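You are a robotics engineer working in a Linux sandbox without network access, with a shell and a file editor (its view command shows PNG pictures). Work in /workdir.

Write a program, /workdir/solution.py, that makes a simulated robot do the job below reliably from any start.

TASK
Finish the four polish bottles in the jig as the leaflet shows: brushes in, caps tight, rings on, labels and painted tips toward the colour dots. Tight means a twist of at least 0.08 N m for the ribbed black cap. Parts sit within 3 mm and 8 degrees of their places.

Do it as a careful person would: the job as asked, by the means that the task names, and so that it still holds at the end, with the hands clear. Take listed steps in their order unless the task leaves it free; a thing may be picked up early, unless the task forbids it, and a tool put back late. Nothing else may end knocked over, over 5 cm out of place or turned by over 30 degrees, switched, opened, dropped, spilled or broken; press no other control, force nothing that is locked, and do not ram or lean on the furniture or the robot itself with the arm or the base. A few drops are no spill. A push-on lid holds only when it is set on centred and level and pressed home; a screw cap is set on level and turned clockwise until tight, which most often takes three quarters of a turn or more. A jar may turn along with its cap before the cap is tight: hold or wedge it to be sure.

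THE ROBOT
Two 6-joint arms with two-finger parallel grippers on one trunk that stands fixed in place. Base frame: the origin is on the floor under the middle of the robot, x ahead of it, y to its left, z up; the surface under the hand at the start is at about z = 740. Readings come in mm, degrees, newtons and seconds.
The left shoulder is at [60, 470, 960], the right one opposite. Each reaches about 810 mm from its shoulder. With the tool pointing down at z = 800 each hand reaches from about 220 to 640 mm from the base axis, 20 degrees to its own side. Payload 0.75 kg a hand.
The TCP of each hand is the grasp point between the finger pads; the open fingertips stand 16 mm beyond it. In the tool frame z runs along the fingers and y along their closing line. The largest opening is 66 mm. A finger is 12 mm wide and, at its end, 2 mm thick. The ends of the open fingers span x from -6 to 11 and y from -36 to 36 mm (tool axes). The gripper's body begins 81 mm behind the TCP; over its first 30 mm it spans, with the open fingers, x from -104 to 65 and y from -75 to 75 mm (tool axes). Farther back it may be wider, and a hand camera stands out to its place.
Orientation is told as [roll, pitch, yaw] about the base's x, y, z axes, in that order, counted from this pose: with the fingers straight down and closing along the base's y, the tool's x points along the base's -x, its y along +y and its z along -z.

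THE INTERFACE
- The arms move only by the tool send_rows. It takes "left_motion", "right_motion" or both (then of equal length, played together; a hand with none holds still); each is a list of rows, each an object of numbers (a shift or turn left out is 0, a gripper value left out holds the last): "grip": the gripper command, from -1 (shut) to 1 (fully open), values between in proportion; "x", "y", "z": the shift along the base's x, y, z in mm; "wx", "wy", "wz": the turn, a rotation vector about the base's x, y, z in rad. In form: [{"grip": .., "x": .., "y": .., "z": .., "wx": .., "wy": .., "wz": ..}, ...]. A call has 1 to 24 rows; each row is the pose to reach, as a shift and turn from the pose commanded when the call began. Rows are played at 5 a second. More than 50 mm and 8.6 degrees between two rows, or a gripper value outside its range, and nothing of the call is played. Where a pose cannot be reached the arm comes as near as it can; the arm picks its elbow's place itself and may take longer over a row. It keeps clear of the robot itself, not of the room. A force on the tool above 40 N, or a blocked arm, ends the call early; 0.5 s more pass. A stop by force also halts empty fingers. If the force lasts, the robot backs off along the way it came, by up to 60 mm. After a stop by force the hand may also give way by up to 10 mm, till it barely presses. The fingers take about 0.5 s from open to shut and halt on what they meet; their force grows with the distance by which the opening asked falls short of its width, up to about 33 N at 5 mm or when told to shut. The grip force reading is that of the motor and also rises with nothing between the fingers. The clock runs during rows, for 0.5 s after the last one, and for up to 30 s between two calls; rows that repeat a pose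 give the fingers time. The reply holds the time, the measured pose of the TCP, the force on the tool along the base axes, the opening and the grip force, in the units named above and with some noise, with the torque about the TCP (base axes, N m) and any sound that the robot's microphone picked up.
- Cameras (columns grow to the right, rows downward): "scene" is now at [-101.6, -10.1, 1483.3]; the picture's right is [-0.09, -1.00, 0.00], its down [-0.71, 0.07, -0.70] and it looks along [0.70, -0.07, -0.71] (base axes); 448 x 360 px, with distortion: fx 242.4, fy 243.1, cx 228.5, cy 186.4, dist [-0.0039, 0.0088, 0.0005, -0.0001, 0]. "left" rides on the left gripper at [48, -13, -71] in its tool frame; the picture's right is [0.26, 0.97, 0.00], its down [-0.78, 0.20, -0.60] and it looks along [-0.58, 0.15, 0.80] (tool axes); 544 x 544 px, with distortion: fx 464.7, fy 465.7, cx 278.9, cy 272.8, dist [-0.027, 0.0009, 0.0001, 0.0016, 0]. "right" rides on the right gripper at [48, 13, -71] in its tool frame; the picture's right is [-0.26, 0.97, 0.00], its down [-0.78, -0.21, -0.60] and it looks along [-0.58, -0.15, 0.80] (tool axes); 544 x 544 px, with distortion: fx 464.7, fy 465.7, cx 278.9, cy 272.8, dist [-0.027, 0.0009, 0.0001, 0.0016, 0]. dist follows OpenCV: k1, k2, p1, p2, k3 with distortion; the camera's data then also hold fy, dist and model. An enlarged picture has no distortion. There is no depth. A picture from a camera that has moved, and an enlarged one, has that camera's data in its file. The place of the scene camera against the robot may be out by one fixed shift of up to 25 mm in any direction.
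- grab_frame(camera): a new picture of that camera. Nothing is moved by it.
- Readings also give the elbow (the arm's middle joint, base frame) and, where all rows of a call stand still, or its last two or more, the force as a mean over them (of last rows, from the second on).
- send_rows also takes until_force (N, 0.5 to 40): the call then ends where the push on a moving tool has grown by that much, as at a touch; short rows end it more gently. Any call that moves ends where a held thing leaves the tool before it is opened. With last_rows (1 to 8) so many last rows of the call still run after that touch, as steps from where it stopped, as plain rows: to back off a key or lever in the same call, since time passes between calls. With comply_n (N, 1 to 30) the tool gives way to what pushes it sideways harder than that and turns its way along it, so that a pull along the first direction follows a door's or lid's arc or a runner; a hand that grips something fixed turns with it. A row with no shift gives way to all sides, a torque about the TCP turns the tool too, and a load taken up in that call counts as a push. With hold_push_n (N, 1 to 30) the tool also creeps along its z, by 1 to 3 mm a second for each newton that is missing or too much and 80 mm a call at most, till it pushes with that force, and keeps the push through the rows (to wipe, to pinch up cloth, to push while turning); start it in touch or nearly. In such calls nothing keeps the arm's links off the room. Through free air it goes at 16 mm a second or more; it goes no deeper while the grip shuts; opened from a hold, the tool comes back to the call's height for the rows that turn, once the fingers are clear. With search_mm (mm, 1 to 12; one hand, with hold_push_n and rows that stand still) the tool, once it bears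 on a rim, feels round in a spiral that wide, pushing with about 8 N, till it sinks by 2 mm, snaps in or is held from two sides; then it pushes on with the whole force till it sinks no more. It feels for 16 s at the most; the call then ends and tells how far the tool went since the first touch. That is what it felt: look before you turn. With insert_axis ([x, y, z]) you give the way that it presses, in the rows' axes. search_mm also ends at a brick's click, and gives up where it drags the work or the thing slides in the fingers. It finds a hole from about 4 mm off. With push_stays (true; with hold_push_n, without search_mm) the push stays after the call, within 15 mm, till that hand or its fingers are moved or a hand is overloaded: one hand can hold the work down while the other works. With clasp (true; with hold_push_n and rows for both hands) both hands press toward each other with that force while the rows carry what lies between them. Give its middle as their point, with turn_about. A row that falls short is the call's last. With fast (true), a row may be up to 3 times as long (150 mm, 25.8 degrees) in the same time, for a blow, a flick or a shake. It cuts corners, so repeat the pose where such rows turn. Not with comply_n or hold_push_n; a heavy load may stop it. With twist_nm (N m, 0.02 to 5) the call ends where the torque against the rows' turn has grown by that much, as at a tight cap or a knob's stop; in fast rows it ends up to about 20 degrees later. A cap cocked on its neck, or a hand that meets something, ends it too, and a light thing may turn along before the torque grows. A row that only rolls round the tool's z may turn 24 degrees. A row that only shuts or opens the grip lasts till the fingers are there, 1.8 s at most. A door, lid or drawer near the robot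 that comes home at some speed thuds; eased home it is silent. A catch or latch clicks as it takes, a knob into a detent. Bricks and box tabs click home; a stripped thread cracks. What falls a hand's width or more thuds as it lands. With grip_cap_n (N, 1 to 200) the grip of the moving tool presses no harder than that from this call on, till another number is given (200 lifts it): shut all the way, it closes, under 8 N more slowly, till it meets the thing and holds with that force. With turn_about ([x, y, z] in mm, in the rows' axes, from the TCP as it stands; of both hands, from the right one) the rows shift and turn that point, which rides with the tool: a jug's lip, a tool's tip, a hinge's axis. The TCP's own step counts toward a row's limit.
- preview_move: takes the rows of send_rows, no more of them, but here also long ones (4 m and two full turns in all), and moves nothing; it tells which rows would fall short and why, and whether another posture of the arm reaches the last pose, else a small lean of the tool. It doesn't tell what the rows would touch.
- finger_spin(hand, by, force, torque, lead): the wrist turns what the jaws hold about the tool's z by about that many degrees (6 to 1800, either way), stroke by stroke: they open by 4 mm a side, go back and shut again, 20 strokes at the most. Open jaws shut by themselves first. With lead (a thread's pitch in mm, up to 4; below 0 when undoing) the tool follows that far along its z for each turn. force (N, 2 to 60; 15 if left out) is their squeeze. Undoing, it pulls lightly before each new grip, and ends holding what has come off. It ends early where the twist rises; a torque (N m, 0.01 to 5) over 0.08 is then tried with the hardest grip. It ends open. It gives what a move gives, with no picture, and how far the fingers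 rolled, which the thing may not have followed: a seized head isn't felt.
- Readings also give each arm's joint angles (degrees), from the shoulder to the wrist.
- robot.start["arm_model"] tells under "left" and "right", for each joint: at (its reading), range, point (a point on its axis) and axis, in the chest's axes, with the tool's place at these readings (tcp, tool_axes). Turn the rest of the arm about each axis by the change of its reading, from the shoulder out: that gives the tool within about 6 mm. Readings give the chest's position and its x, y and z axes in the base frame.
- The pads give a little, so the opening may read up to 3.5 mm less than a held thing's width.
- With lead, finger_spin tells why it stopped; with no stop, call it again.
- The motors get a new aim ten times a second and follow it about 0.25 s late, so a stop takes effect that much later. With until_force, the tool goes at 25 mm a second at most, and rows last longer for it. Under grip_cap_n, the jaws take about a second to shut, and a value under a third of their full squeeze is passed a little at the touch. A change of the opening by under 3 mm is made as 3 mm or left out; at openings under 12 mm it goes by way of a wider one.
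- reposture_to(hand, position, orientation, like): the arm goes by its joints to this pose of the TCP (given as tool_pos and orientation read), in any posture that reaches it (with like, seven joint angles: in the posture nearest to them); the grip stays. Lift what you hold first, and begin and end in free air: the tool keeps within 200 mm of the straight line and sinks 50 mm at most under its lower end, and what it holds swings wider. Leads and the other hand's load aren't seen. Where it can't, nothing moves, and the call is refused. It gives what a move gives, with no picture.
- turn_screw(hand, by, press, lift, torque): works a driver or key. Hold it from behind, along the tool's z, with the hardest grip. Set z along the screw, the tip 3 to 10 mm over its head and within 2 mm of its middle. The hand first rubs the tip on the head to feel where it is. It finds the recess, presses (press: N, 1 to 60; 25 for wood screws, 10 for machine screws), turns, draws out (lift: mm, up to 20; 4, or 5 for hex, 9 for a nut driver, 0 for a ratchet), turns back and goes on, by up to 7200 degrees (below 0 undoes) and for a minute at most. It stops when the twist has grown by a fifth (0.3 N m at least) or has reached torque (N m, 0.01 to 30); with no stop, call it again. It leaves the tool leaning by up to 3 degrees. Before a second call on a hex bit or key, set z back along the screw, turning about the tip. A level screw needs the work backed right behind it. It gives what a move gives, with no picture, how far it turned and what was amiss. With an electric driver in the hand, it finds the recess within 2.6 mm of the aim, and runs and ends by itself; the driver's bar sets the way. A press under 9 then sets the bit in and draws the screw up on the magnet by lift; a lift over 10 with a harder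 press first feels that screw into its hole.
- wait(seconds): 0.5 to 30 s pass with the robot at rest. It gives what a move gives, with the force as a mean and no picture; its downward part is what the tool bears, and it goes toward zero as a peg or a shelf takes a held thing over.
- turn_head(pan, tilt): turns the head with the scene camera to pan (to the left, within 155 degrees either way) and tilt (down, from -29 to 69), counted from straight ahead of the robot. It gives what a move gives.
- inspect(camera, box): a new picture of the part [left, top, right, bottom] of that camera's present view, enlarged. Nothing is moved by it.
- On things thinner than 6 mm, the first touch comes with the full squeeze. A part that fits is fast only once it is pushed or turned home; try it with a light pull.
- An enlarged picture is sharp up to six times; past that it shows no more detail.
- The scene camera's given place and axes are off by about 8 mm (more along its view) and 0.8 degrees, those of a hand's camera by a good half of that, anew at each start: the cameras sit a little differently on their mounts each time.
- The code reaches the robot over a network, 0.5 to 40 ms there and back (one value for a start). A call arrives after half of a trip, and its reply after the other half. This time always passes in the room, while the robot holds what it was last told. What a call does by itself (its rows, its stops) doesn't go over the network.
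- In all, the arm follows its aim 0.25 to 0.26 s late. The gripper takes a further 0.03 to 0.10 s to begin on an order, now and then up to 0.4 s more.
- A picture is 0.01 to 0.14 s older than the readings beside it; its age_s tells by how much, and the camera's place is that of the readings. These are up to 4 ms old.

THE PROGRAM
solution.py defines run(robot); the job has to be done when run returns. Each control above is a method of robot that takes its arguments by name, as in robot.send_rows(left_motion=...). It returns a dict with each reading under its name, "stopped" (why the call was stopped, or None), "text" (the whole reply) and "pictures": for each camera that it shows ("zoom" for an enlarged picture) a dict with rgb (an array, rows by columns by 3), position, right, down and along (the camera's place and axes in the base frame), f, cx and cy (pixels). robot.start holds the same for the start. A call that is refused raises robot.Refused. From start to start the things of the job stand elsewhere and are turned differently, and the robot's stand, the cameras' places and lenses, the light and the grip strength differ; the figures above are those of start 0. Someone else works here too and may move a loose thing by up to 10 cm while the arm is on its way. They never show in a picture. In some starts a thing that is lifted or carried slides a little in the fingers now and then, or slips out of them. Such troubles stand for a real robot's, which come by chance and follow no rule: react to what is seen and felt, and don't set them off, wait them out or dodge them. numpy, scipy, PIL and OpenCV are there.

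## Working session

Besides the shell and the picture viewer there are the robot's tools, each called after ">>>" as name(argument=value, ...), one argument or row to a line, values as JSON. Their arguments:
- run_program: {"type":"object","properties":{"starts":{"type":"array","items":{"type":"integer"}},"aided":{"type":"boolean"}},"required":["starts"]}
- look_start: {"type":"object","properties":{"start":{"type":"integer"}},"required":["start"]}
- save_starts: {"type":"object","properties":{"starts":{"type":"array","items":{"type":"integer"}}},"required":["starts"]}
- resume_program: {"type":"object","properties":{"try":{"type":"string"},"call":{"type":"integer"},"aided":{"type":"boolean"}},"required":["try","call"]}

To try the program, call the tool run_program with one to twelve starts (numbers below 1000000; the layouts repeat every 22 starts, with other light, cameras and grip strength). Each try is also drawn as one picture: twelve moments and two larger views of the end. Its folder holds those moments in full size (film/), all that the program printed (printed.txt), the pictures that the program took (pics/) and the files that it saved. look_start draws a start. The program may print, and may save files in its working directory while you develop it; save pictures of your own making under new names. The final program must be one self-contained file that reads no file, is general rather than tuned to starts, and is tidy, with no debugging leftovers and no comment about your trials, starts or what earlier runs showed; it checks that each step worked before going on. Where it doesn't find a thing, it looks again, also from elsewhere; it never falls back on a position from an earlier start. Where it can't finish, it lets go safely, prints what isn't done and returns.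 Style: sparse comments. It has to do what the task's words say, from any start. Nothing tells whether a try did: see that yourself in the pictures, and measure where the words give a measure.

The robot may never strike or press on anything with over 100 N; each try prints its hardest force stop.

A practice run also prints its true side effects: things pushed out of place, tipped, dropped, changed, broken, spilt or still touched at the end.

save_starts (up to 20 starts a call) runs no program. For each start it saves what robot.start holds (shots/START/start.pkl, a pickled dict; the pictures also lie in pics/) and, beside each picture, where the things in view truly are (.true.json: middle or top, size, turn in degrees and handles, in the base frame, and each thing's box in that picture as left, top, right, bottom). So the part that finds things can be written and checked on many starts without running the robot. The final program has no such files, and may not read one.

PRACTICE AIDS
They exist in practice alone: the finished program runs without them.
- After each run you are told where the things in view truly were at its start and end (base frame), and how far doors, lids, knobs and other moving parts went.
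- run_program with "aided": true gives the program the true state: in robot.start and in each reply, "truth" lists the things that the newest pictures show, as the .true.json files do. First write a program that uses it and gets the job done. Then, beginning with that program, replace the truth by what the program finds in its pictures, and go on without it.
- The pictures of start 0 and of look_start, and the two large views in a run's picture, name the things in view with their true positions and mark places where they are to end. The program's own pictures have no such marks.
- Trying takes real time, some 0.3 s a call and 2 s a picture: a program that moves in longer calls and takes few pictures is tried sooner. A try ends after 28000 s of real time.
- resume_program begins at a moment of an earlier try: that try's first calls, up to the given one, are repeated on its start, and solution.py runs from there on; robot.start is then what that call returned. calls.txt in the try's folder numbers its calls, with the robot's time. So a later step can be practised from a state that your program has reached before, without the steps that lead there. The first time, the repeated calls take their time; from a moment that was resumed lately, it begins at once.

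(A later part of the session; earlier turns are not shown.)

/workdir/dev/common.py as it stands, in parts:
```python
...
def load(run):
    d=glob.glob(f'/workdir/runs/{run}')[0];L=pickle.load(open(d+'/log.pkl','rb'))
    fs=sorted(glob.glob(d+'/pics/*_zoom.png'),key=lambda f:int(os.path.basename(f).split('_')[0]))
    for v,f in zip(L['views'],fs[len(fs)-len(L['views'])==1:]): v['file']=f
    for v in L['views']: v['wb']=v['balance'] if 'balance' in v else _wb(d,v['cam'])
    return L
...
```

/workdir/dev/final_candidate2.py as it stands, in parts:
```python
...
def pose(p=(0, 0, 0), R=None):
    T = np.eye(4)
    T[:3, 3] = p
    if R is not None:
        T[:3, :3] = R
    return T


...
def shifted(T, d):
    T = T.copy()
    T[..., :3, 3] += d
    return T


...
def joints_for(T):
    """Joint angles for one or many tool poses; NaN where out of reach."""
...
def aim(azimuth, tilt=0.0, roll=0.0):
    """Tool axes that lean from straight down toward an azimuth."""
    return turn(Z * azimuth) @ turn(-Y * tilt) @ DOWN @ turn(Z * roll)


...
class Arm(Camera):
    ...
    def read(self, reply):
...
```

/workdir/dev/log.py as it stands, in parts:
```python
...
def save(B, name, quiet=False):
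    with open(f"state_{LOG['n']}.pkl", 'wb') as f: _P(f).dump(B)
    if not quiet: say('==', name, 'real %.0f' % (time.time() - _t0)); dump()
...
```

View /workdir/m2.png

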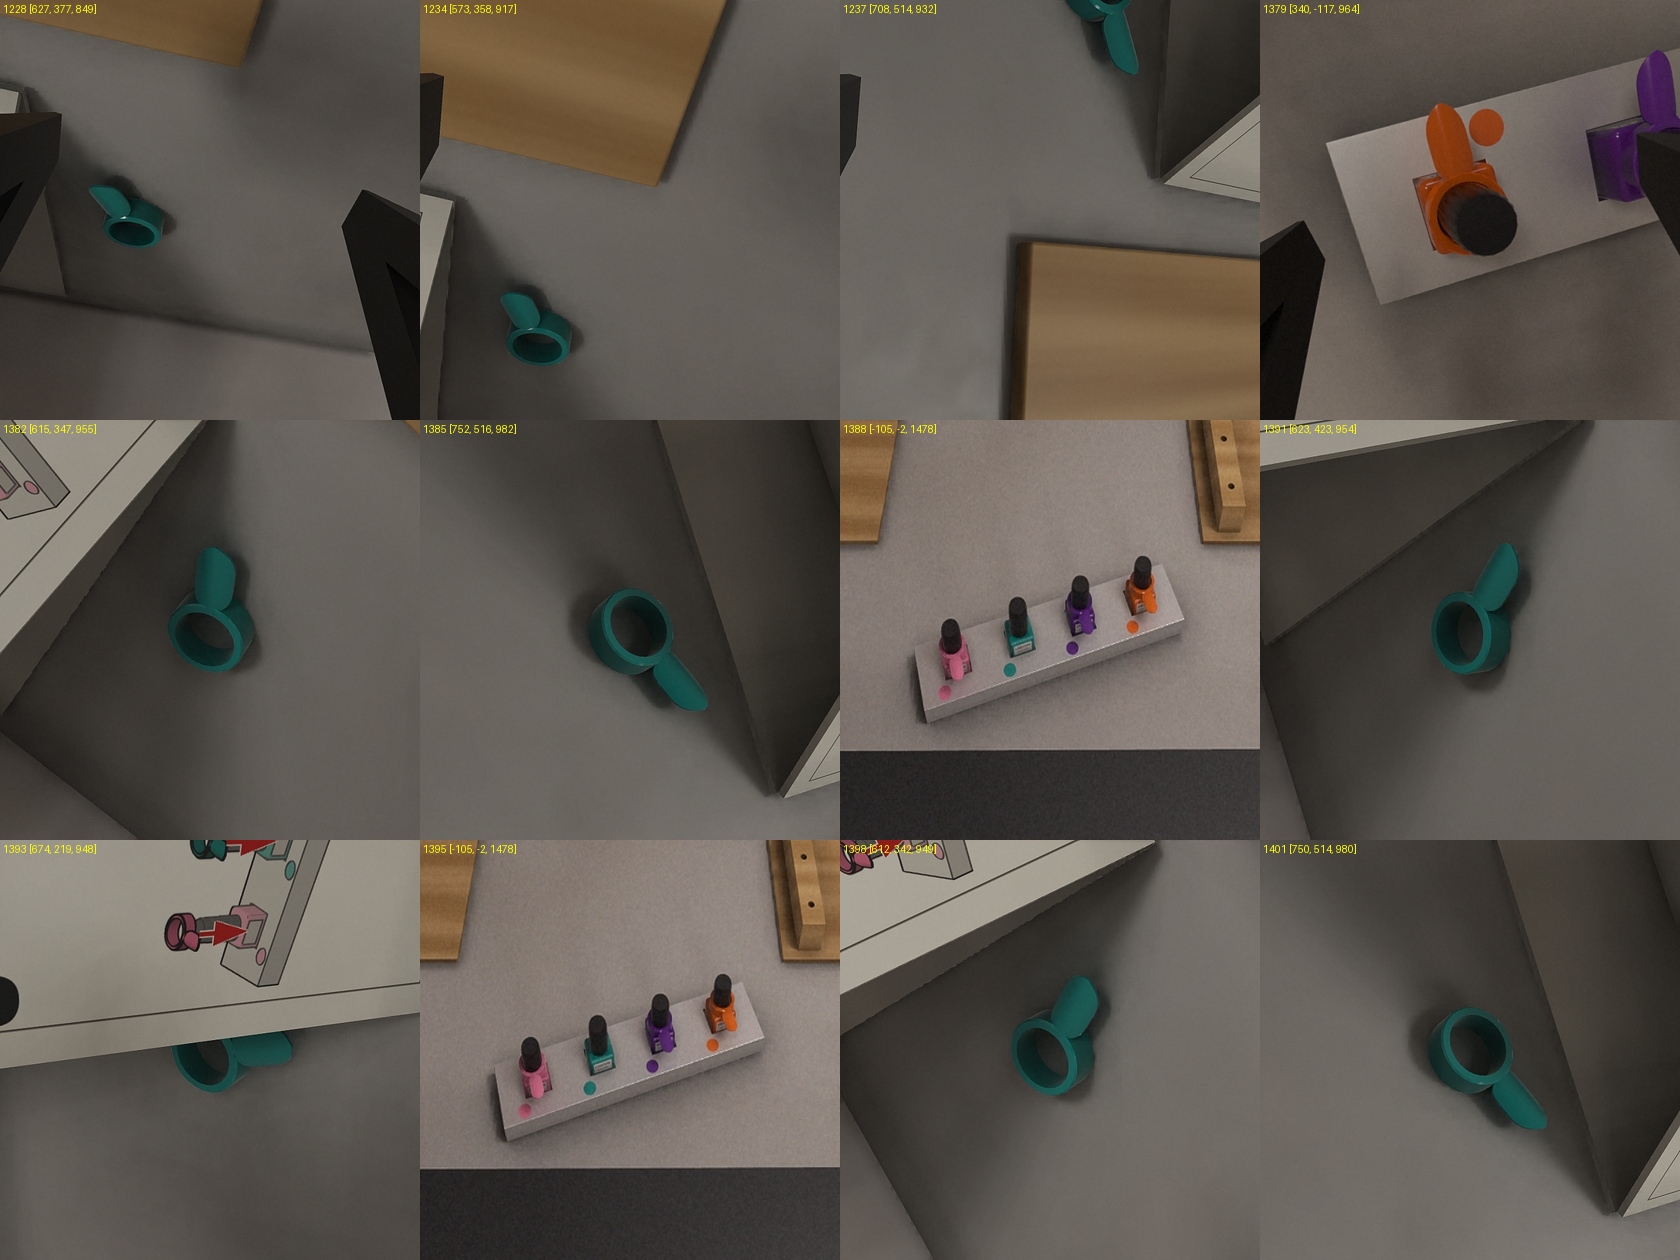

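```bash
cd /workdir && python3 - <<'E'
import pickle
s=pickle.load(open('shots/0/start.pkl','rb'))
for j in (s['arm_model']['left'].items() if isinstance(s['arm_model']['left'],dict) else s['arm_model']['left']): print(j)
E
cat > dev/t1.py <<'E'
exec(open('/workdir/dev/common.py').read())
sh=np.array([60,470,960.])
for r in (700,710,720,730,740,750):
    row=[]
    for tilt in (27,32,36,40,45,50):
        R=aim(0,tilt); T=pose(sh*(1,1,0)+(r,0,747)-R@(3.4,0,14),R)
        q=joints_for(shifted(T,-sh)); row.append(f'{tilt}: q1 {q[1]:.1f} q2 {q[2]:.1f}')
    print(r,' | '.join(row))
E
python3 dev/t1.py
```

```text
('at', [14.12, 7.14, 0.0, 88.43, -0.16, 85.61, 14.05])
('range', [[-175.0, 175.0], [-104.0, 70.0], [0.0, 0.0], [2.0, 178.0], [-175.0, 175.0], [-105.0, 126.0], [-175.0, 175.0]])
('point', [[60.0, 470.0, -48.0], [60.0, 470.0, 0.0], [60.0, 470.0, 0.0], [153.4, 446.5, 290.3], [346.5, 397.9, 270.9], [443.0, 373.7, 261.2], [441.0, 374.5, 156.5]])
('axis', [[0.0, 0.0, -1.0], [0.2439, 0.9698, 0.0], [0.0, 0.0, 0.0], [0.2439, 0.9698, 0.0], [-0.9652, 0.2428, 0.097], [0.2442, 0.9697, 0.0027], [0.0193, -0.0077, 0.9998]])
('slides', [False, False, False, False, False, False, False])
('tcp', [439.2, 375.2, 61.5])
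('tool_axes', [[-0.9998, 0.0006, 0.0185], [0.0008, 1.0, 0.0076], [-0.0185, 0.0077, -0.9998]])
700 27: q1 nan q2 nan | 32: q1 68.8 q2 37.2 | 36: q1 65.4 q2 45.9 | 40: q1 63.2 q2 52.4 | 45: q1 61.4 q2 58.8 | 50: q1 60.5 q2 63.7
710 27: q1 nan q2 nan | 32: q1 74.0 q2 26.6 | 36: q1 68.8 q2 38.8 | 40: q1 65.9 q2 46.6 | 45: q1 63.7 q2 53.8 | 50: q1 62.6 q2 59.3
720 27: q1 nan q2 nan | 32: q1 nan q2 nan | 36: q1 73.5 q2 29.3 | 40: q1 69.2 q2 39.8 | 45: q1 66.4 q2 48.3 | 50: q1 64.8 q2 54.5
730 27: q1 nan q2 nan | 32: q1 nan q2 nan | 36: q1 nan q2 nan | 40: q1 73.6 q2 30.7 | 45: q1 69.4 q2 41.9 | 50: q1 67.4 q2 49.0
740 27: q1 nan q2 nan | 32: q1 nan q2 nan | 36: q1 nan q2 nan | 40: q1 nan q2 nan | 45: q1 73.4 q2 33.7 | 50: q1 70.4 q2 42.8
750 27: q1 nan q2 nan | 32: q1 nan q2 nan | 36: q1 nan q2 nan | 40: q1 nan q2 nan | 45: q1 80.3 q2 19.6 | 50: q1 74.1 q2 34.9
```

>>> run_program(
  starts=[2011,2012,2013,2014,2015,2016,2017,2018,2019,2020,2021,2022],
)

```text
start 2011: the program ran to its end; ended at 1943 s after 1279 calls; force stops 0; side effects: none; picture: runs/050_start2011/film.png
truly, at the start (base frame, mm): capping jig middle [555.0, -5.0, 752.0], turned -131.0 degrees; square pink bottle middle [592.0, 262.0, 772.0], turned 151.0 degrees; bottle brush middle [477.0, -209.0, 778.0], turned -90.0 degrees; pink swatch ring middle [542.0, 348.0, 753.0], turned -90.0 degrees; square teal bottle middle [478.0, 315.0, 772.0], turned -142.0 degrees; bottle brush middle [543.0, -209.0, 778.0], turned -90.0 degrees; teal swatch ring middle [682.0, 376.0, 753.0], turned 150.0 degrees; square purple bottle middle [644.0, 192.0, 754.0], turned 175.0 degrees; bottle brush middle [609.0, -209.0, 778.0], turned -90.0 degrees; purple swatch ring middle [528.0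, 392.0, 751.0], turned -94.0 degrees; square orange bottle middle [543.0, 272.0, 772.0], turned -90.0 degrees; bottle brush middle [675.0, -209.0, 778.0], turned -90.0 degrees; orange swatch ring middle [599.0, 331.0, 753.0], turned -172.0 degrees; ribbed black cap middle [520.0, -306.0, 758.0], turned 51.0 degrees; ribbed black cap middle [368.0, -200.0, 750.0], turned 169.0 degrees; ribbed black cap middle [609.0, -281.0, 766.0], turned -90.0 degrees
truly, at the end (base frame, mm): capping jig middle [342.0, -5.0, 752.0], turned -103.0 degrees; square pink bottle middle [370.0, 99.0, 773.0], turned -106.0 degrees; pink swatch ring middle [359.0, 101.0, 790.0], turned -104.0 degrees; square teal bottle middle [354.0, 29.0, 773.0], turned -103.0 degrees; teal swatch ring middle [344.0, 32.0, 790.0], turned -105.0 degrees; square purple bottle middle [336.0, -41.0, 773.0], turned -103.0 degrees; purple swatch ring middle [325.0, -37.0, 790.0], turned -104.0 degrees; square orange bottle middle [320.0, -111.0, 773.0], turned -103.0 degrees; orange swatch ring middle [309.0, -109.0, 790.0], turned -104.0 degrees; ribbed black cap middle [336.0, -41.0, 803.0], turned -58.0 degrees; ribbed black cap middle [354.0, 29.0, 803.0], turned -86.0 degrees; ribbed black cap middle [320.0, -111.0, 803.0], turned 89.0 degrees; ribbed black cap middle [370.0, 99.0, 803.0], turned -1.0 degrees; black powder jar middle [446.0, -490.0, 761.0], turned -90.0 degrees; purple powder jar middle [446.0, -555.0, 761.0], turned -90.0 degrees; yellow powder jar middle [511.0, -490.0, 761.0], turned -90.0 degrees
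All four bottles are finished.

start 2012: the program ran to its end; ended at 1867 s after 1221 calls; force stops 0; side effects: none; picture: runs/050_start2012/film.png
truly, at the start (base frame, mm): capping jig middle [537.0, -16.0, 752.0], turned 148.0 degrees; square pink bottle middle [639.0, 297.0, 772.0], turned -146.0 degrees; bottle brush middle [472.0, -207.0, 778.0], turned -89.0 degrees; pink swatch ring middle [515.0, 402.0, 747.0], turned -175.0 degrees; square teal bottle middle [454.0, 199.0, 754.0], turned -127.0 degrees; bottle brush middle [538.0, -206.0, 778.0], turned -89.0 degrees; teal swatch ring middle [716.0, 375.0, 751.0], turned 164.0 degrees; square purple bottle middle [704.0, 254.0, 772.0], turned -42.0 degrees; bottle brush middle [604.0, -205.0, 778.0], turned -89.0 degrees; purple swatch ring middle [542.0, 337.0, 753.0], turned 170.0 degrees; square orange bottle middle [477.0, 344.0, 772.0], turned -84.0 degrees; bottle brush middle [670.0, -204.0, 778.0], turned -89.0 degrees; orange swatch ring middle [534.0, 235.0, 754.0], turned 143.0 degrees; ribbed black cap middle [459.0, -288.0, 758.0], turned -102.0 degrees; ribbed black cap middle [539.0, -278.0, 766.0], turned -89.0 degrees; ribbed black cap middle [605.0, -277.0, 766.0], turned -89.0 degrees
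truly, at the end (base frame, mm): capping jig middle [345.0, 12.0, 752.0], turned 118.0 degrees; square pink bottle middle [393.0, -85.0, 773.0], turned 118.0 degrees; pink swatch ring middle [403.0, -80.0, 790.0], turned 118.0 degrees; square teal bottle middle [359.0, -21.0, 773.0], turned 118.0 degrees; teal swatch ring middle [369.0, -17.0, 790.0], turned 118.0 degrees; square purple bottle middle [325.0, 43.0, 773.0], turned 118.0 degrees; purple swatch ring middle [334.0, 49.0, 790.0], turned 118.0 degrees; square orange bottle middle [291.0, 106.0, 773.0], turned 118.0 degrees; orange swatch ring middle [300.0, 111.0, 790.0], turned 117.0 degrees; ribbed black cap middle [393.0, -85.0, 803.0], turned -66.0 degrees; ribbed black cap middle [359.0, -21.0, 803.0], turned -51.0 degrees; ribbed black cap middle [291.0, 106.0, 803.0], turned -94.0 degrees; ribbed black cap middle [325.0, 43.0, 803.0], turned -103.0 degrees; black powder jar middle [446.0, -490.0, 761.0], turned -90.0 degrees; purple powder jar middle [446.0, -555.0, 761.0], turned -90.0 degrees; yellow powder jar middle [511.0, -490.0, 761.0], turned -90.0 degrees
All four bottles are finished.

start 2013: the program ran to its end; ended at 2071 s after 1362 calls; force stops 0; side effects: none; picture: runs/050_start2013/film.png
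truly, at the start (base frame, mm): capping jig middle [553.0, 71.0, 752.0], turned 142.0 degrees; square pink bottle middle [609.0, 272.0, 772.0], turned -90.0 degrees; pink swatch ring middle [542.0, 348.0, 753.0], turned -90.0 degrees; square teal bottle middle [524.0, 195.0, 754.0], turned 41.0 degrees; teal swatch ring middle [690.0, 397.0, 748.0], turned -135.0 degrees; square purple bottle middle [675.0, 272.0, 772.0], turned -90.0 degrees; purple swatch ring middle [476.0, 348.0, 753.0], turned -90.0 degrees; square orange bottle middle [607.0, 206.0, 754.0], turned 29.0 degrees; orange swatch ring middle [615.0, 380.0, 753.0], turned 90.0 degrees; ribbed black cap middle [416.0, -152.0, 750.0], turned 165.0 degrees; ribbed black cap middle [541.0, -147.0, 750.0], turned 118.0 degrees; ribbed black cap middle [510.0, -238.0, 758.0], turned 72.0 degrees; ribbed black cap middle [536.0, -363.0, 750.0], turned 110.0 degrees; purple powder jar middle [446.0, -555.0, 761.0], turned -90.0 degrees; black powder jar middle [446.0, -490.0, 761.0], turned -90.0 degrees; beige powder jar middle [511.0, -555.0, 761.0], turned -90.0 degrees
truly, at the end (base frame, mm): capping jig middle [344.0, 20.0, 752.0], turned 113.0 degrees; square pink bottle middle [383.0, -80.0, 773.0], turned 113.0 degrees; pink swatch ring middle [393.0, -76.0, 790.0], turned 113.0 degrees; square teal bottle middle [354.0, -14.0, 773.0], turned 113.0 degrees; teal swatch ring middle [365.0, -10.0, 790.0], turned 113.0 degrees; square purple bottle middle [327.0, 53.0, 773.0], turned 113.0 degrees; purple swatch ring middle [337.0, 58.0, 790.0], turned 113.0 degrees; square orange bottle middle [299.0, 119.0, 773.0], turned 113.0 degrees; orange swatch ring middle [309.0, 124.0, 790.0], turned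 113.0 degrees; ribbed black cap middle [383.0, -80.0, 803.0], turned -118.0 degrees; ribbed black cap middle [299.0, 119.0, 803.0], turned -7.0 degrees; ribbed black cap middle [327.0, 53.0, 803.0], turned -22.0 degrees; ribbed black cap middle [354.0, -14.0, 803.0], turned -133.0 degrees; black powder jar middle [446.0, -490.0, 761.0], turned -90.0 degrees; purple powder jar middle [446.0, -555.0, 761.0], turned -90.0 degrees; yellow powder jar middle [511.0, -490.0, 761.0], turned -90.0 degrees
All four bottles are finished.

start 2014: the program ran to its end; ended at 2006 s after 1312 calls; force stops 0; side effects: none; picture: runs/050_start2014/film.png
truly, at the start (base frame, mm): capping jig middle [552.0, 1.0, 752.0], turned 83.0 degrees; square pink bottle middle [609.0, 272.0, 772.0], turned -90.0 degrees; bottle brush middle [477.0, -209.0, 778.0], turned -90.0 degrees; pink swatch ring middle [542.0, 348.0, 753.0], turned -90.0 degrees; square teal bottle middle [599.0, 192.0, 754.0], turned 112.0 degrees; bottle brush middle [543.0, -209.0, 778.0], turned -90.0 degrees; teal swatch ring middle [674.0, 360.0, 753.0], turned -99.0 degrees; square purple bottle middle [619.0, 423.0, 754.0], turned -116.0 degrees; bottle brush middle [609.0, -209.0, 778.0], turned -90.0 degrees; purple swatch ring middle [476.0, 348.0, 753.0], turned -90.0 degrees; square orange bottle middle [675.0, 259.0, 772.0], turned -25.0 degrees; bottle brush middle [675.0, -209.0, 778.0], turned -90.0 degrees; orange swatch ring middle [608.0, 348.0, 753.0], turned -90.0 degrees; ribbed black cap middle [477.0, -281.0, 766.0], turned -90.0 degrees; ribbed black cap middle [432.0, -308.0, 755.0], turned -145.0 degrees; ribbed black cap middle [549.0, -334.0, 750.0],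 turned -94.0 degrees
truly, at the end (base frame, mm): capping jig middle [332.0, 0.0, 752.0], turned 77.0 degrees; square pink bottle middle [304.0, -105.0, 773.0], turned 77.0 degrees; pink swatch ring middle [315.0, -108.0, 790.0], turned 77.0 degrees; square teal bottle middle [321.0, -34.0, 773.0], turned 77.0 degrees; teal swatch ring middle [331.0, -36.0, 790.0], turned 77.0 degrees; square purple bottle middle [337.0, 36.0, 773.0], turned 77.0 degrees; purple swatch ring middle [348.0, 34.0, 790.0], turned 77.0 degrees; square orange bottle middle [354.0, 106.0, 773.0], turned 76.0 degrees; orange swatch ring middle [364.0, 105.0, 790.0], turned 77.0 degrees; ribbed black cap middle [321.0, -34.0, 803.0], turned -119.0 degrees; ribbed black cap middle [304.0, -105.0, 803.0], turned -40.0 degrees; ribbed black cap middle [337.0, 36.0, 803.0], turned -117.0 degrees; ribbed black cap middle [354.0, 106.0, 803.0], turned -71.0 degrees; black powder jar middle [446.0, -490.0, 761.0], turned -90.0 degrees; purple powder jar middle [446.0, -555.0, 761.0], turned -90.0 degrees; yellow powder jar middle [511.0, -490.0, 761.0], turned -90.0 degrees
All four bottles are finished.

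start 2015: the program ran to its end; ended at 2126 s after 1349 calls; force stops 0; side effects: none; picture: runs/050_start2015/film.png
truly, at the start (base frame, mm): capping jig middle [524.0, 127.0, 752.0], turned -8.0 degrees; square pink bottle middle [584.0, 202.0, 754.0], turned 125.0 degrees; pink swatch ring middle [542.0, 348.0, 753.0], turned -90.0 degrees; square teal bottle middle [538.0, 288.0, 772.0], turned 167.0 degrees; bottle brush middle [543.0, -209.0, 778.0], turned -90.0 degrees; teal swatch ring middle [717.0, 378.0, 751.0], turned 170.0 degrees; square purple bottle middle [681.0, 202.0, 754.0], turned -84.0 degrees; bottle brush middle [609.0, -209.0, 778.0], turned -90.0 degrees; purple swatch ring middle [645.0, 363.0, 753.0], turned -40.0 degrees; square orange bottle middle [498.0, 219.0, 768.0], turned 141.0 degrees; bottle brush middle [675.0, -209.0, 778.0], turned -90.0 degrees; orange swatch ring middle [569.0, 396.0, 750.0], turned -89.0 degrees; ribbed black cap middle [477.0, -79.0, 750.0], turned 69.0 degrees; ribbed black cap middle [524.0, -243.0, 758.0], turned 173.0 degrees; ribbed black cap middle [510.0, -295.0, 758.0], turned 46.0 degrees; ribbed black cap middle [675.0, -281.0, 766.0], turned -90.0 degrees
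truly, at the end (base frame, mm): capping jig middle [322.0, 14.0, 752.0], turned 83.0 degrees; square pink bottle middle [307.0, -92.0, 773.0], turned 83.0 degrees; pink swatch ring middle [317.0, -93.0, 790.0], turned 86.0 degrees; square teal bottle middle [315.0, -22.0, 773.0], turned 83.0 degrees; teal swatch ring middle [325.0, -24.0, 790.0], turned 83.0 degrees; square purple bottle middle [323.0, 51.0, 773.0], turned 83.0 degrees; purple swatch ring middle [333.0, 51.0, 790.0], turned 83.0 degrees; square orange bottle middle [332.0, 121.0, 773.0], turned 83.0 degrees; orange swatch ring middle [343.0, 120.0, 790.0], turned 83.0 degrees; ribbed black cap middle [323.0, 51.0, 803.0], turned 142.0 degrees; ribbed black cap middle [315.0, -22.0, 803.0], turned -20.0 degrees; ribbed black cap middle [307.0, -92.0, 803.0], turned -65.0 degrees; ribbed black cap middle [332.0, 121.0, 803.0], turned -51.0 degrees; black powder jar middle [446.0, -490.0, 761.0], turned -90.0 degrees; purple powder jar middle [446.0, -555.0, 761.0], turned -90.0 degrees; yellow powder jar middle [511.0, -490.0, 761.0], turned -90.0 degrees
All four bottles are finished.

start 2016: the program ran to its end; ended at 2208 s after 1415 calls; force stops 0; side effects: none; picture: runs/050_start2016/film.png
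truly, at the start (base frame, mm): capping jig middle [528.0, -9.0, 752.0], turned 99.0 degrees; square pink bottle middle [609.0, 272.0, 772.0], turned -90.0 degrees; bottle brush middle [477.0, -209.0, 778.0], turned -90.0 degrees; pink swatch ring middle [542.0, 348.0, 753.0], turned -90.0 degrees; square teal bottle middle [582.0, 197.0, 754.0], turned -173.0 degrees; bottle brush middle [543.0, -209.0, 778.0], turned -90.0 degrees; teal swatch ring middle [674.0, 348.0, 753.0], turned -90.0 degrees; square purple bottle middle [706.0, 198.0, 754.0], turned 117.0 degrees; bottle brush middle [609.0, -209.0, 778.0], turned -90.0 degrees; purple swatch ring middle [476.0, 348.0, 753.0], turned -90.0 degrees; square orange bottle middle [523.0, 283.0, 772.0], turned -179.0 degrees; bottle brush middle [675.0, -209.0, 778.0], turned -90.0 degrees; orange swatch ring middle [608.0, 348.0, 753.0], turned -90.0 degrees; ribbed black cap middle [473.0, -330.0, 754.0], turned -16.0 degrees; ribbed black cap middle [524.0, -274.0, 758.0], turned 37.0 degrees; ribbed black cap middle [609.0, -281.0, 766.0], turned -90.0 degrees
truly, at the end (base frame, mm): capping jig middle [376.0, 38.0, 752.0], turned 110.0 degrees; square pink bottle middle [410.0, -65.0, 773.0], turned 110.0 degrees; pink swatch ring middle [421.0, -61.0, 790.0], turned 108.0 degrees; square teal bottle middle [385.0, 3.0, 773.0], turned 110.0 degrees; teal swatch ring middle [395.0, 6.0, 790.0], turned 110.0 degrees; square purple bottle middle [361.0, 71.0, 773.0], turned 110.0 degrees; purple swatch ring middle [371.0, 76.0, 790.0], turned 111.0 degrees; square orange bottle middle [336.0, 139.0, 773.0], turned 110.0 degrees; orange swatch ring middle [346.0, 143.0, 790.0], turned 110.0 degrees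; ribbed black cap middle [336.0, 139.0, 803.0], turned -25.0 degrees; ribbed black cap middle [410.0, -65.0, 803.0], turned 137.0 degrees; ribbed black cap middle [385.0, 3.0, 803.0], turned -56.0 degrees; ribbed black cap middle [361.0, 71.0, 803.0], turned -99.0 degrees; black powder jar middle [446.0, -490.0, 761.0], turned -90.0 degrees; purple powder jar middle [446.0, -555.0, 761.0], turned -90.0 degrees; yellow powder jar middle [511.0, -490.0, 761.0], turned -90.0 degrees
All four bottles are finished.

start 2017: the program ran to its end; ended at 2085 s after 1316 calls; force stops 0; side effects: none; picture: runs/050_start2017/film.png
truly, at the start (base frame, mm): capping jig middle [532.0, 67.0, 752.0], turned 42.0 degrees; square pink bottle middle [649.0, 202.0, 754.0], turned -71.0 degrees; pink swatch ring middle [542.0, 348.0, 753.0], turned -90.0 degrees; square teal bottle middle [493.0, 257.0, 772.0], turned -142.0 degrees; teal swatch ring middle [668.0, 397.0, 748.0], turned 177.0 degrees; square purple bottle middle [703.0, 288.0, 772.0], turned -120.0 degrees; purple swatch ring middle [477.0, 343.0, 753.0], turned 26.0 degrees; square orange bottle middle [563.0, 263.0, 772.0], turned 79.0 degrees; orange swatch ring middle [625.0, 326.0, 753.0], turned -17.0 degrees; ribbed black cap middle [434.0, -180.0, 756.0], turned 140.0 degrees; ribbed black cap middle [550.0, -302.0, 758.0], turned 94.0 degrees; ribbed black cap middle [501.0, -279.0, 758.0], turned 46.0 degrees; purple powder jar middle [446.0, -555.0, 761.0], turned -90.0 degrees; beige powder jar middle [511.0, -555.0, 761.0], turned -90.0 degrees; black powder jar middle [446.0, -490.0, 761.0], turned -90.0 degrees; stepped side middle [539.0, -619.0, 801.0], turned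 -90.0 degrees
truly, at the end (base frame, mm): capping jig middle [315.0, -4.0, 752.0], turned 84.0 degrees; square pink bottle middle [302.0, -110.0, 773.0], turned 84.0 degrees; pink swatch ring middle [313.0, -111.0, 790.0], turned 87.0 degrees; square teal bottle middle [309.0, -39.0, 773.0], turned 83.0 degrees; teal swatch ring middle [320.0, -41.0, 790.0], turned 84.0 degrees; square purple bottle middle [316.0, 33.0, 773.0], turned 84.0 degrees; purple swatch ring middle [327.0, 31.0, 790.0], turned 84.0 degrees; square orange bottle middle [323.0, 105.0, 773.0], turned 84.0 degrees; orange swatch ring middle [333.0, 105.0, 790.0], turned 85.0 degrees; ribbed black cap middle [323.0, 105.0, 803.0], turned -6.0 degrees; ribbed black cap middle [316.0, 33.0, 803.0], turned -18.0 degrees; ribbed black cap middle [302.0, -110.0, 803.0], turned -36.0 degrees; ribbed black cap middle [309.0, -39.0, 803.0], turned -3.0 degrees; black powder jar middle [446.0, -490.0, 761.0], turned -90.0 degrees; purple powder jar middle [446.0, -555.0, 761.0], turned -90.0 degrees; yellow powder jar middle [511.0, -490.0, 761.0], turned -90.0 degrees
All four bottles are finished.

start 2018: the program ran to its end; ended at 1996 s after 1351 calls; force stops 1, the hardest at 40 N; side effects: none; picture: runs/050_start2018/film.png
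truly, at the start (base frame, mm): capping jig middle [547.0, -53.0, 752.0], turned -168.0 degrees; square pink bottle middle [606.0, 262.0, 772.0], turned -65.0 degrees; bottle brush middle [477.0, -209.0, 778.0], turned -90.0 degrees; pink swatch ring middle [542.0, 348.0, 753.0], turned -90.0 degrees; square teal bottle middle [496.0, 250.0, 772.0], turned -130.0 degrees; bottle brush middle [543.0, -209.0, 778.0], turned -90.0 degrees; teal swatch ring middle [723.0, 341.0, 748.0], turned 55.0 degrees; square purple bottle middle [675.0, 272.0, 772.0], turned -90.0 degrees; bottle brush middle [609.0, -209.0, 778.0], turned -90.0 degrees; purple swatch ring middle [476.0, 348.0, 753.0], turned -90.0 degrees; square orange bottle middle [543.0, 272.0, 772.0], turned -90.0 degrees; bottle brush middle [675.0, -209.0, 778.0], turned -90.0 degrees; orange swatch ring middle [628.0, 363.0, 753.0], turned -39.0 degrees; ribbed black cap middle [418.0, -286.0, 750.0], turned 171.0 degrees; ribbed black cap middle [523.0, -376.0, 750.0], turned 90.0 degrees; ribbed black cap middle [469.0, -368.0, 750.0], turned 73.0 degrees
truly, at the end (base frame, mm): capping jig middle [317.0, 12.0, 752.0], turned -99.0 degrees; square pink bottle middle [336.0, 119.0, 773.0], turned -99.0 degrees; pink swatch ring middle [325.0, 121.0, 790.0], turned -99.0 degrees; square teal bottle middle [326.0, 47.0, 773.0], turned -98.0 degrees; teal swatch ring middle [315.0, 49.0, 790.0], turned -100.0 degrees; square purple bottle middle [314.0, -24.0, 773.0], turned -99.0 degrees; purple swatch ring middle [304.0, -23.0, 790.0], turned -99.0 degrees; square orange bottle middle [304.0, -95.0, 773.0], turned -98.0 degrees; orange swatch ring middle [293.0, -94.0, 790.0], turned -98.0 degrees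; ribbed black cap middle [336.0, 119.0, 803.0], turned 36.0 degrees; ribbed black cap middle [314.0, -24.0, 803.0], turned -114.0 degrees; ribbed black cap middle [326.0, 47.0, 803.0], turned 37.0 degrees; ribbed black cap middle [304.0, -95.0, 803.0], turned 138.0 degrees; black powder jar middle [446.0, -490.0, 761.0], turned -90.0 degrees; purple powder jar middle [446.0, -555.0, 761.0], turned -90.0 degrees; yellow powder jar middle [511.0, -490.0, 761.0], turned -90.0 degrees
All four bottles are finished.

start 2019: the program ran to its end; ended at 1972 s after 1305 calls; force stops 0; side effects: none; picture: runs/050_start2019/film.png
truly, at the start (base frame, mm): capping jig middle [567.0, 20.0, 752.0], turned 147.0 degrees; square pink bottle middle [670.0, 274.0, 772.0], turned -5.0 degrees; pink swatch ring middle [590.0, 391.0, 751.0], turned -93.0 degrees; square teal bottle middle [610.0, 263.0, 772.0], turned -131.0 degrees; bottle brush middle [543.0, -209.0, 778.0], turned -90.0 degrees; teal swatch ring middle [707.0, 363.0, 756.0], turned -80.0 degrees; square purple bottle middle [561.0, 199.0, 754.0], turned -174.0 degrees; bottle brush middle [609.0, -209.0, 778.0], turned -90.0 degrees; purple swatch ring middle [525.0, 323.0, 753.0], turned 109.0 degrees; square orange bottle middle [502.0, 241.0, 772.0], turned -173.0 degrees; bottle brush middle [675.0, -209.0, 778.0], turned -90.0 degrees; orange swatch ring middle [608.0, 348.0, 753.0], turned -90.0 degrees; ribbed black cap middle [458.0, -292.0, 758.0], turned 135.0 degrees; ribbed black cap middle [508.0, -178.0, 758.0], turned -66.0 degrees; ribbed black cap middle [609.0, -281.0, 766.0], turned -90.0 degrees; ribbed black cap middle [675.0, -281.0, 766.0], turned -90.0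 degrees
truly, at the end (base frame, mm): capping jig middle [351.0, 27.0, 752.0], turned 116.0 degrees; square pink bottle middle [395.0, -72.0, 773.0], turned 115.0 degrees; pink swatch ring middle [404.0, -69.0, 790.0], turned 115.0 degrees; square teal bottle middle [364.0, -7.0, 773.0], turned 116.0 degrees; teal swatch ring middle [373.0, -2.0, 790.0], turned 118.0 degrees; square purple bottle middle [333.0, 58.0, 773.0], turned 116.0 degrees; purple swatch ring middle [344.0, 62.0, 790.0], turned 115.0 degrees; square orange bottle middle [302.0, 123.0, 773.0], turned 115.0 degrees; orange swatch ring middle [311.0, 127.0, 790.0], turned 115.0 degrees; ribbed black cap middle [395.0, -72.0, 803.0], turned 177.0 degrees; ribbed black cap middle [364.0, -7.0, 803.0], turned -35.0 degrees; ribbed black cap middle [333.0, 58.0, 803.0], turned -52.0 degrees; ribbed black cap middle [302.0, 123.0, 803.0], turned -93.0 degrees; black powder jar middle [446.0, -490.0, 761.0], turned -90.0 degrees; purple powder jar middle [446.0, -555.0, 761.0], turned -90.0 degrees; yellow powder jar middle [511.0, -490.0, 761.0], turned -90.0 degrees
All four bottles are finished.

start 2020: the program ran to its end; ended at 2271 s after 1441 calls; force stops 0; side effects: none; picture: runs/050_start2020/film.png
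truly, at the start (base frame, mm): capping jig middle [593.0, 189.0, 752.0], turned 2.0 degrees; square pink bottle middle [630.0, 441.0, 768.0], turned 135.0 degrees; pink swatch ring middle [551.0, 429.0, 750.0], turned 93.0 degrees; square teal bottle middle [608.0, 334.0, 772.0], turned -121.0 degrees; teal swatch ring middle [659.0, 356.0, 753.0], turned 3.0 degrees; square purple bottle middle [734.0, 281.0, 772.0], turned -21.0 degrees; purple swatch ring middle [530.0, 382.0, 753.0], turned -87.0 degrees; square orange bottle middle [625.0, 277.0, 772.0], turned 97.0 degrees; orange swatch ring middle [530.0, 329.0, 753.0], turned -65.0 degrees; ribbed black cap middle [518.0, -121.0, 757.0], turned 118.0 degrees; ribbed black cap middle [564.0, -251.0, 758.0], turned 156.0 degrees; ribbed black cap middle [465.0, -244.0, 750.0], turned -159.0 degrees; ribbed black cap middle [551.0, -194.0, 758.0], turned 104.0 degrees; purple powder jar middle [496.0, -505.0, 761.0], turned -90.0 degrees; silver glitter pot middle [501.0, -715.0, 753.0], turned -90.0 degrees; black powder jar middle [496.0, -440.0, 761.0], turned -90.0 degrees
truly, at the end (base frame, mm): capping jig middle [312.0, -1.0, 752.0], turned 84.0 degrees; square pink bottle middle [299.0, -108.0, 773.0], turned 84.0 degrees; pink swatch ring middle [311.0, -110.0, 790.0], turned 84.0 degrees; square teal bottle middle [306.0, -37.0, 773.0], turned 86.0 degrees; teal swatch ring middle [316.0, -39.0, 790.0], turned 84.0 degrees; square purple bottle middle [313.0, 34.0, 773.0], turned 85.0 degrees; purple swatch ring middle [323.0, 34.0, 790.0], turned 87.0 degrees; square orange bottle middle [320.0, 107.0, 773.0], turned 85.0 degrees; orange swatch ring middle [331.0, 105.0, 790.0], turned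 82.0 degrees; ribbed black cap middle [299.0, -108.0, 803.0], turned -36.0 degrees; ribbed black cap middle [313.0, 34.0, 803.0], turned -1.0 degrees; ribbed black cap middle [306.0, -37.0, 803.0], turned 53.0 degrees; ribbed black cap middle [320.0, 107.0, 803.0], turned -59.0 degrees; black powder jar middle [496.0, -440.0, 761.0], turned -90.0 degrees; purple powder jar middle [496.0, -505.0, 761.0], turned -90.0 degrees; yellow powder jar middle [561.0, -440.0, 761.0], turned -90.0 degrees
All four bottles are finished.

start 2021: the program ran to its end; ended at 2181 s after 1419 calls; force stops 0; side effects: none; picture: runs/050_start2021/film.png
truly, at the start (base frame, mm): capping jig middle [541.0, 1.0, 752.0], turned 71.0 degrees; square pink bottle middle [598.0, 199.0, 754.0], turned 97.0 degrees; pink swatch ring middle [545.0, 367.0, 753.0], turned -152.0 degrees; square teal bottle middle [626.0, 445.0, 754.0], turned -11.0 degrees; bottle brush middle [543.0, -209.0, 778.0], turned -90.0 degrees; teal swatch ring middle [674.0, 348.0, 753.0], turned -90.0 degrees; square purple bottle middle [675.0, 272.0, 772.0], turned -90.0 degrees; bottle brush middle [609.0, -209.0, 778.0], turned -90.0 degrees; purple swatch ring middle [476.0, 348.0, 753.0], turned -90.0 degrees; square orange bottle middle [543.0, 272.0, 772.0], turned -90.0 degrees; bottle brush middle [675.0, -209.0, 778.0], turned -90.0 degrees; orange swatch ring middle [604.0, 331.0, 753.0], turned -180.0 degrees; ribbed black cap middle [499.0, -306.0, 758.0], turned 36.0 degrees; ribbed black cap middle [477.0, -176.0, 758.0], turned 16.0 degrees; ribbed black cap middle [550.0, -265.0, 758.0], turned 60.0 degrees; ribbed black cap middle [426.0, -366.0, 750.0], turned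 63.0 degrees
truly, at the end (base frame, mm): capping jig middle [345.0, -6.0, 752.0], turned 75.0 degrees; square pink bottle middle [314.0, -109.0, 773.0], turned 75.0 degrees; pink swatch ring middle [325.0, -111.0, 790.0], turned 74.0 degrees; square teal bottle middle [333.0, -41.0, 773.0], turned 75.0 degrees; teal swatch ring middle [344.0, -44.0, 790.0], turned 75.0 degrees; square purple bottle middle [352.0, 28.0, 773.0], turned 74.0 degrees; purple swatch ring middle [363.0, 26.0, 790.0], turned 76.0 degrees; square orange bottle middle [371.0, 99.0, 773.0], turned 75.0 degrees; orange swatch ring middle [382.0, 97.0, 790.0], turned 75.0 degrees; ribbed black cap middle [333.0, -41.0, 803.0], turned -20.0 degrees; ribbed black cap middle [352.0, 28.0, 803.0], turned -43.0 degrees; ribbed black cap middle [371.0, 99.0, 803.0], turned -60.0 degrees; ribbed black cap middle [314.0, -109.0, 803.0], turned 61.0 degrees; black powder jar middle [446.0, -490.0, 761.0], turned -90.0 degrees; purple powder jar middle [446.0, -555.0, 761.0], turned -90.0 degrees; yellow powder jar middle [511.0, -490.0, 761.0], turned -90.0 degrees
All four bottles are finished.

start 2022: the program ran to its end; ended at 1887 s after 1259 calls; force stops 0; side effects: none; picture: runs/050_start2022/film.png
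truly, at the start (base frame, mm): capping jig middle [544.0, 99.0, 752.0], turned -39.0 degrees; square pink bottle middle [669.0, 300.0, 772.0], turned -144.0 degrees; pink swatch ring middle [539.0, 378.0, 753.0], turned -101.0 degrees; square teal bottle middle [477.0, 272.0, 772.0], turned -90.0 degrees; teal swatch ring middle [656.0, 371.0, 753.0], turned 4.0 degrees; square purple bottle middle [731.0, 253.0, 765.0], turned 91.0 degrees; bottle brush middle [609.0, -209.0, 778.0], turned -90.0 degrees; purple swatch ring middle [478.0, 327.0, 753.0], turned 175.0 degrees; square orange bottle middle [543.0, 272.0, 772.0], turned -90.0 degrees; bottle brush middle [675.0, -209.0, 778.0], turned -90.0 degrees; orange swatch ring middle [608.0, 374.0, 753.0], turned -6.0 degrees; ribbed black cap middle [453.0, -243.0, 758.0], turned 22.0 degrees; ribbed black cap middle [561.0, -366.0, 750.0], turned 142.0 degrees; ribbed black cap middle [483.0, -179.0, 758.0], turned -67.0 degrees; ribbed black cap middle [526.0, -262.0, 758.0], turned 148.0 degrees; bottle board middle [576.0, 310.0, 744.0], turned -90.0 degrees
truly, at the end (base frame, mm): capping jig middle [332.0, 19.0, 752.0], turned -64.0 degrees; square pink bottle middle [287.0, 117.0, 773.0], turned -64.0 degrees; pink swatch ring middle [278.0, 113.0, 790.0], turned -64.0 degrees; square teal bottle middle [319.0, 53.0, 773.0], turned -64.0 degrees; teal swatch ring middle [309.0, 49.0, 790.0], turned -64.0 degrees; square purple bottle middle [351.0, -13.0, 773.0], turned -64.0 degrees; purple swatch ring middle [342.0, -18.0, 790.0], turned -64.0 degrees; square orange bottle middle [382.0, -76.0, 773.0], turned -64.0 degrees; orange swatch ring middle [373.0, -80.0, 790.0], turned -64.0 degrees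; ribbed black cap middle [287.0, 117.0, 803.0], turned -93.0 degrees; ribbed black cap middle [351.0, -13.0, 803.0], turned -58.0 degrees; ribbed black cap middle [382.0, -76.0, 803.0], turned 4.0 degrees; ribbed black cap middle [319.0, 53.0, 803.0], turned -35.0 degrees; black powder jar middle [446.0, -490.0, 761.0], turned -90.0 degrees; purple powder jar middle [446.0, -555.0, 761.0], turned -90.0 degrees; yellow powder jar middle [511.0, -490.0, 761.0], turned -90.0 degrees
All four bottles are finished.
```

```bash
cd /workdir; grep -v -E '^[0-9]+ [0-9.]+ s (send_rows|inspect)$' runs/050_start2018/calls.txt | head; for r in runs/049_* runs/050_*; do n=$(grep -c -v -E '^[0-9]+ [0-9.]+ s (send_rows|inspect)$' $r/calls.txt); echo -n "$r:$n "; done; echo; python3 - <<'E'
from PIL import Image, ImageDraw
import glob
fs=sorted(glob.glob('runs/050_start*/film/11_*.png'))
out=Image.new('RGB',(4*450,3*330)); d=ImageDraw.Draw(out)
for i,f in enumerate(fs):
    im=Image.open(f); out.paste(im.crop((240,225,420,357)).resize((450,330),Image.LANCZOS),((i%4)*450,(i//4)*330)); d.text(((i%4)*450+3,(i//4)*330+3),f.split('/')[1],fill='yellow')
out.save('m1.png')
E
```

```text
runs/049_start2000:0 runs/049_start2001:0 runs/049_start2002:0 runs/049_start2003:0 runs/049_start2004:0 runs/049_start2005:0 runs/049_start2006:0 runs/049_start2007:0 runs/049_start2008:0 runs/049_start2009:0 runs/049_start2010:0 runs/050_start2011:0 runs/050_start2012:0 runs/050_start2013:0 runs/050_start2014:0 runs/050_start2015:0 runs/050_start2016:0 runs/050_start2017:0 runs/050_start2018:0 runs/050_start2019:0 runs/050_start2020:0 runs/050_start2021:0 runs/050_start2022:0 
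```

View /workdir/m1.png

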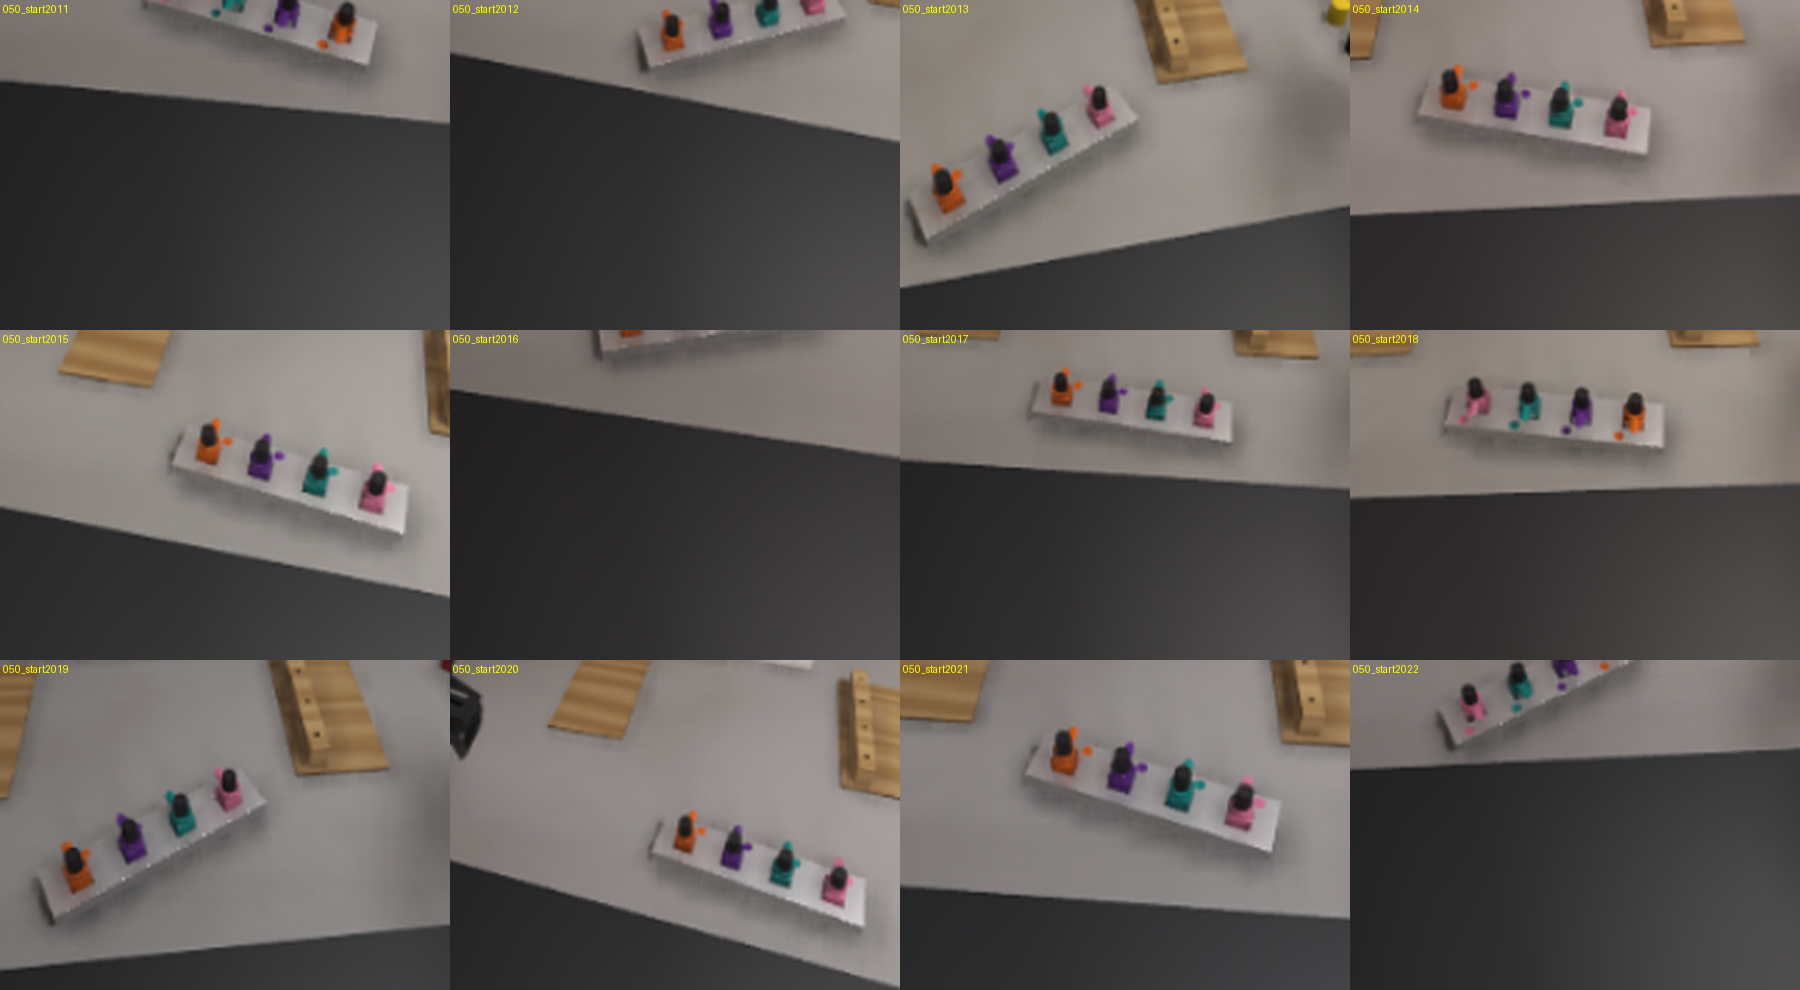

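```bash
cd /workdir && python3 - <<'E'
from PIL import Image, ImageDraw
import glob, os
out=Image.new('RGB',(4*450,330+450)); d=ImageDraw.Draw(out)
for i,s in enumerate((2011,2012,2016,2022)):
    f=glob.glob(f'runs/050_start{s}/film/11_*.png')[0]
    out.paste(Image.open(f).crop((230,160,410,292)).resize((450,330),Image.LANCZOS),(i*450,0)); d.text((i*450+3,3),str(s),fill='yellow')
fs=sorted(glob.glob('runs/050_start2022/pics/*_zoom.png'), key=lambda f:int(os.path.basename(f).split('_')[0]))
print(len(fs))
o2=Image.new('RGB',(8*225,2*225))
for i,f in enumerate(fs[-24:-8]):
    o2.paste(Image.open(f).resize((225,225)),((i%8)*225,(i//8)*225))
out.paste(o2,(0,330)); out.save('m1.png')
E
```

```text
133
```

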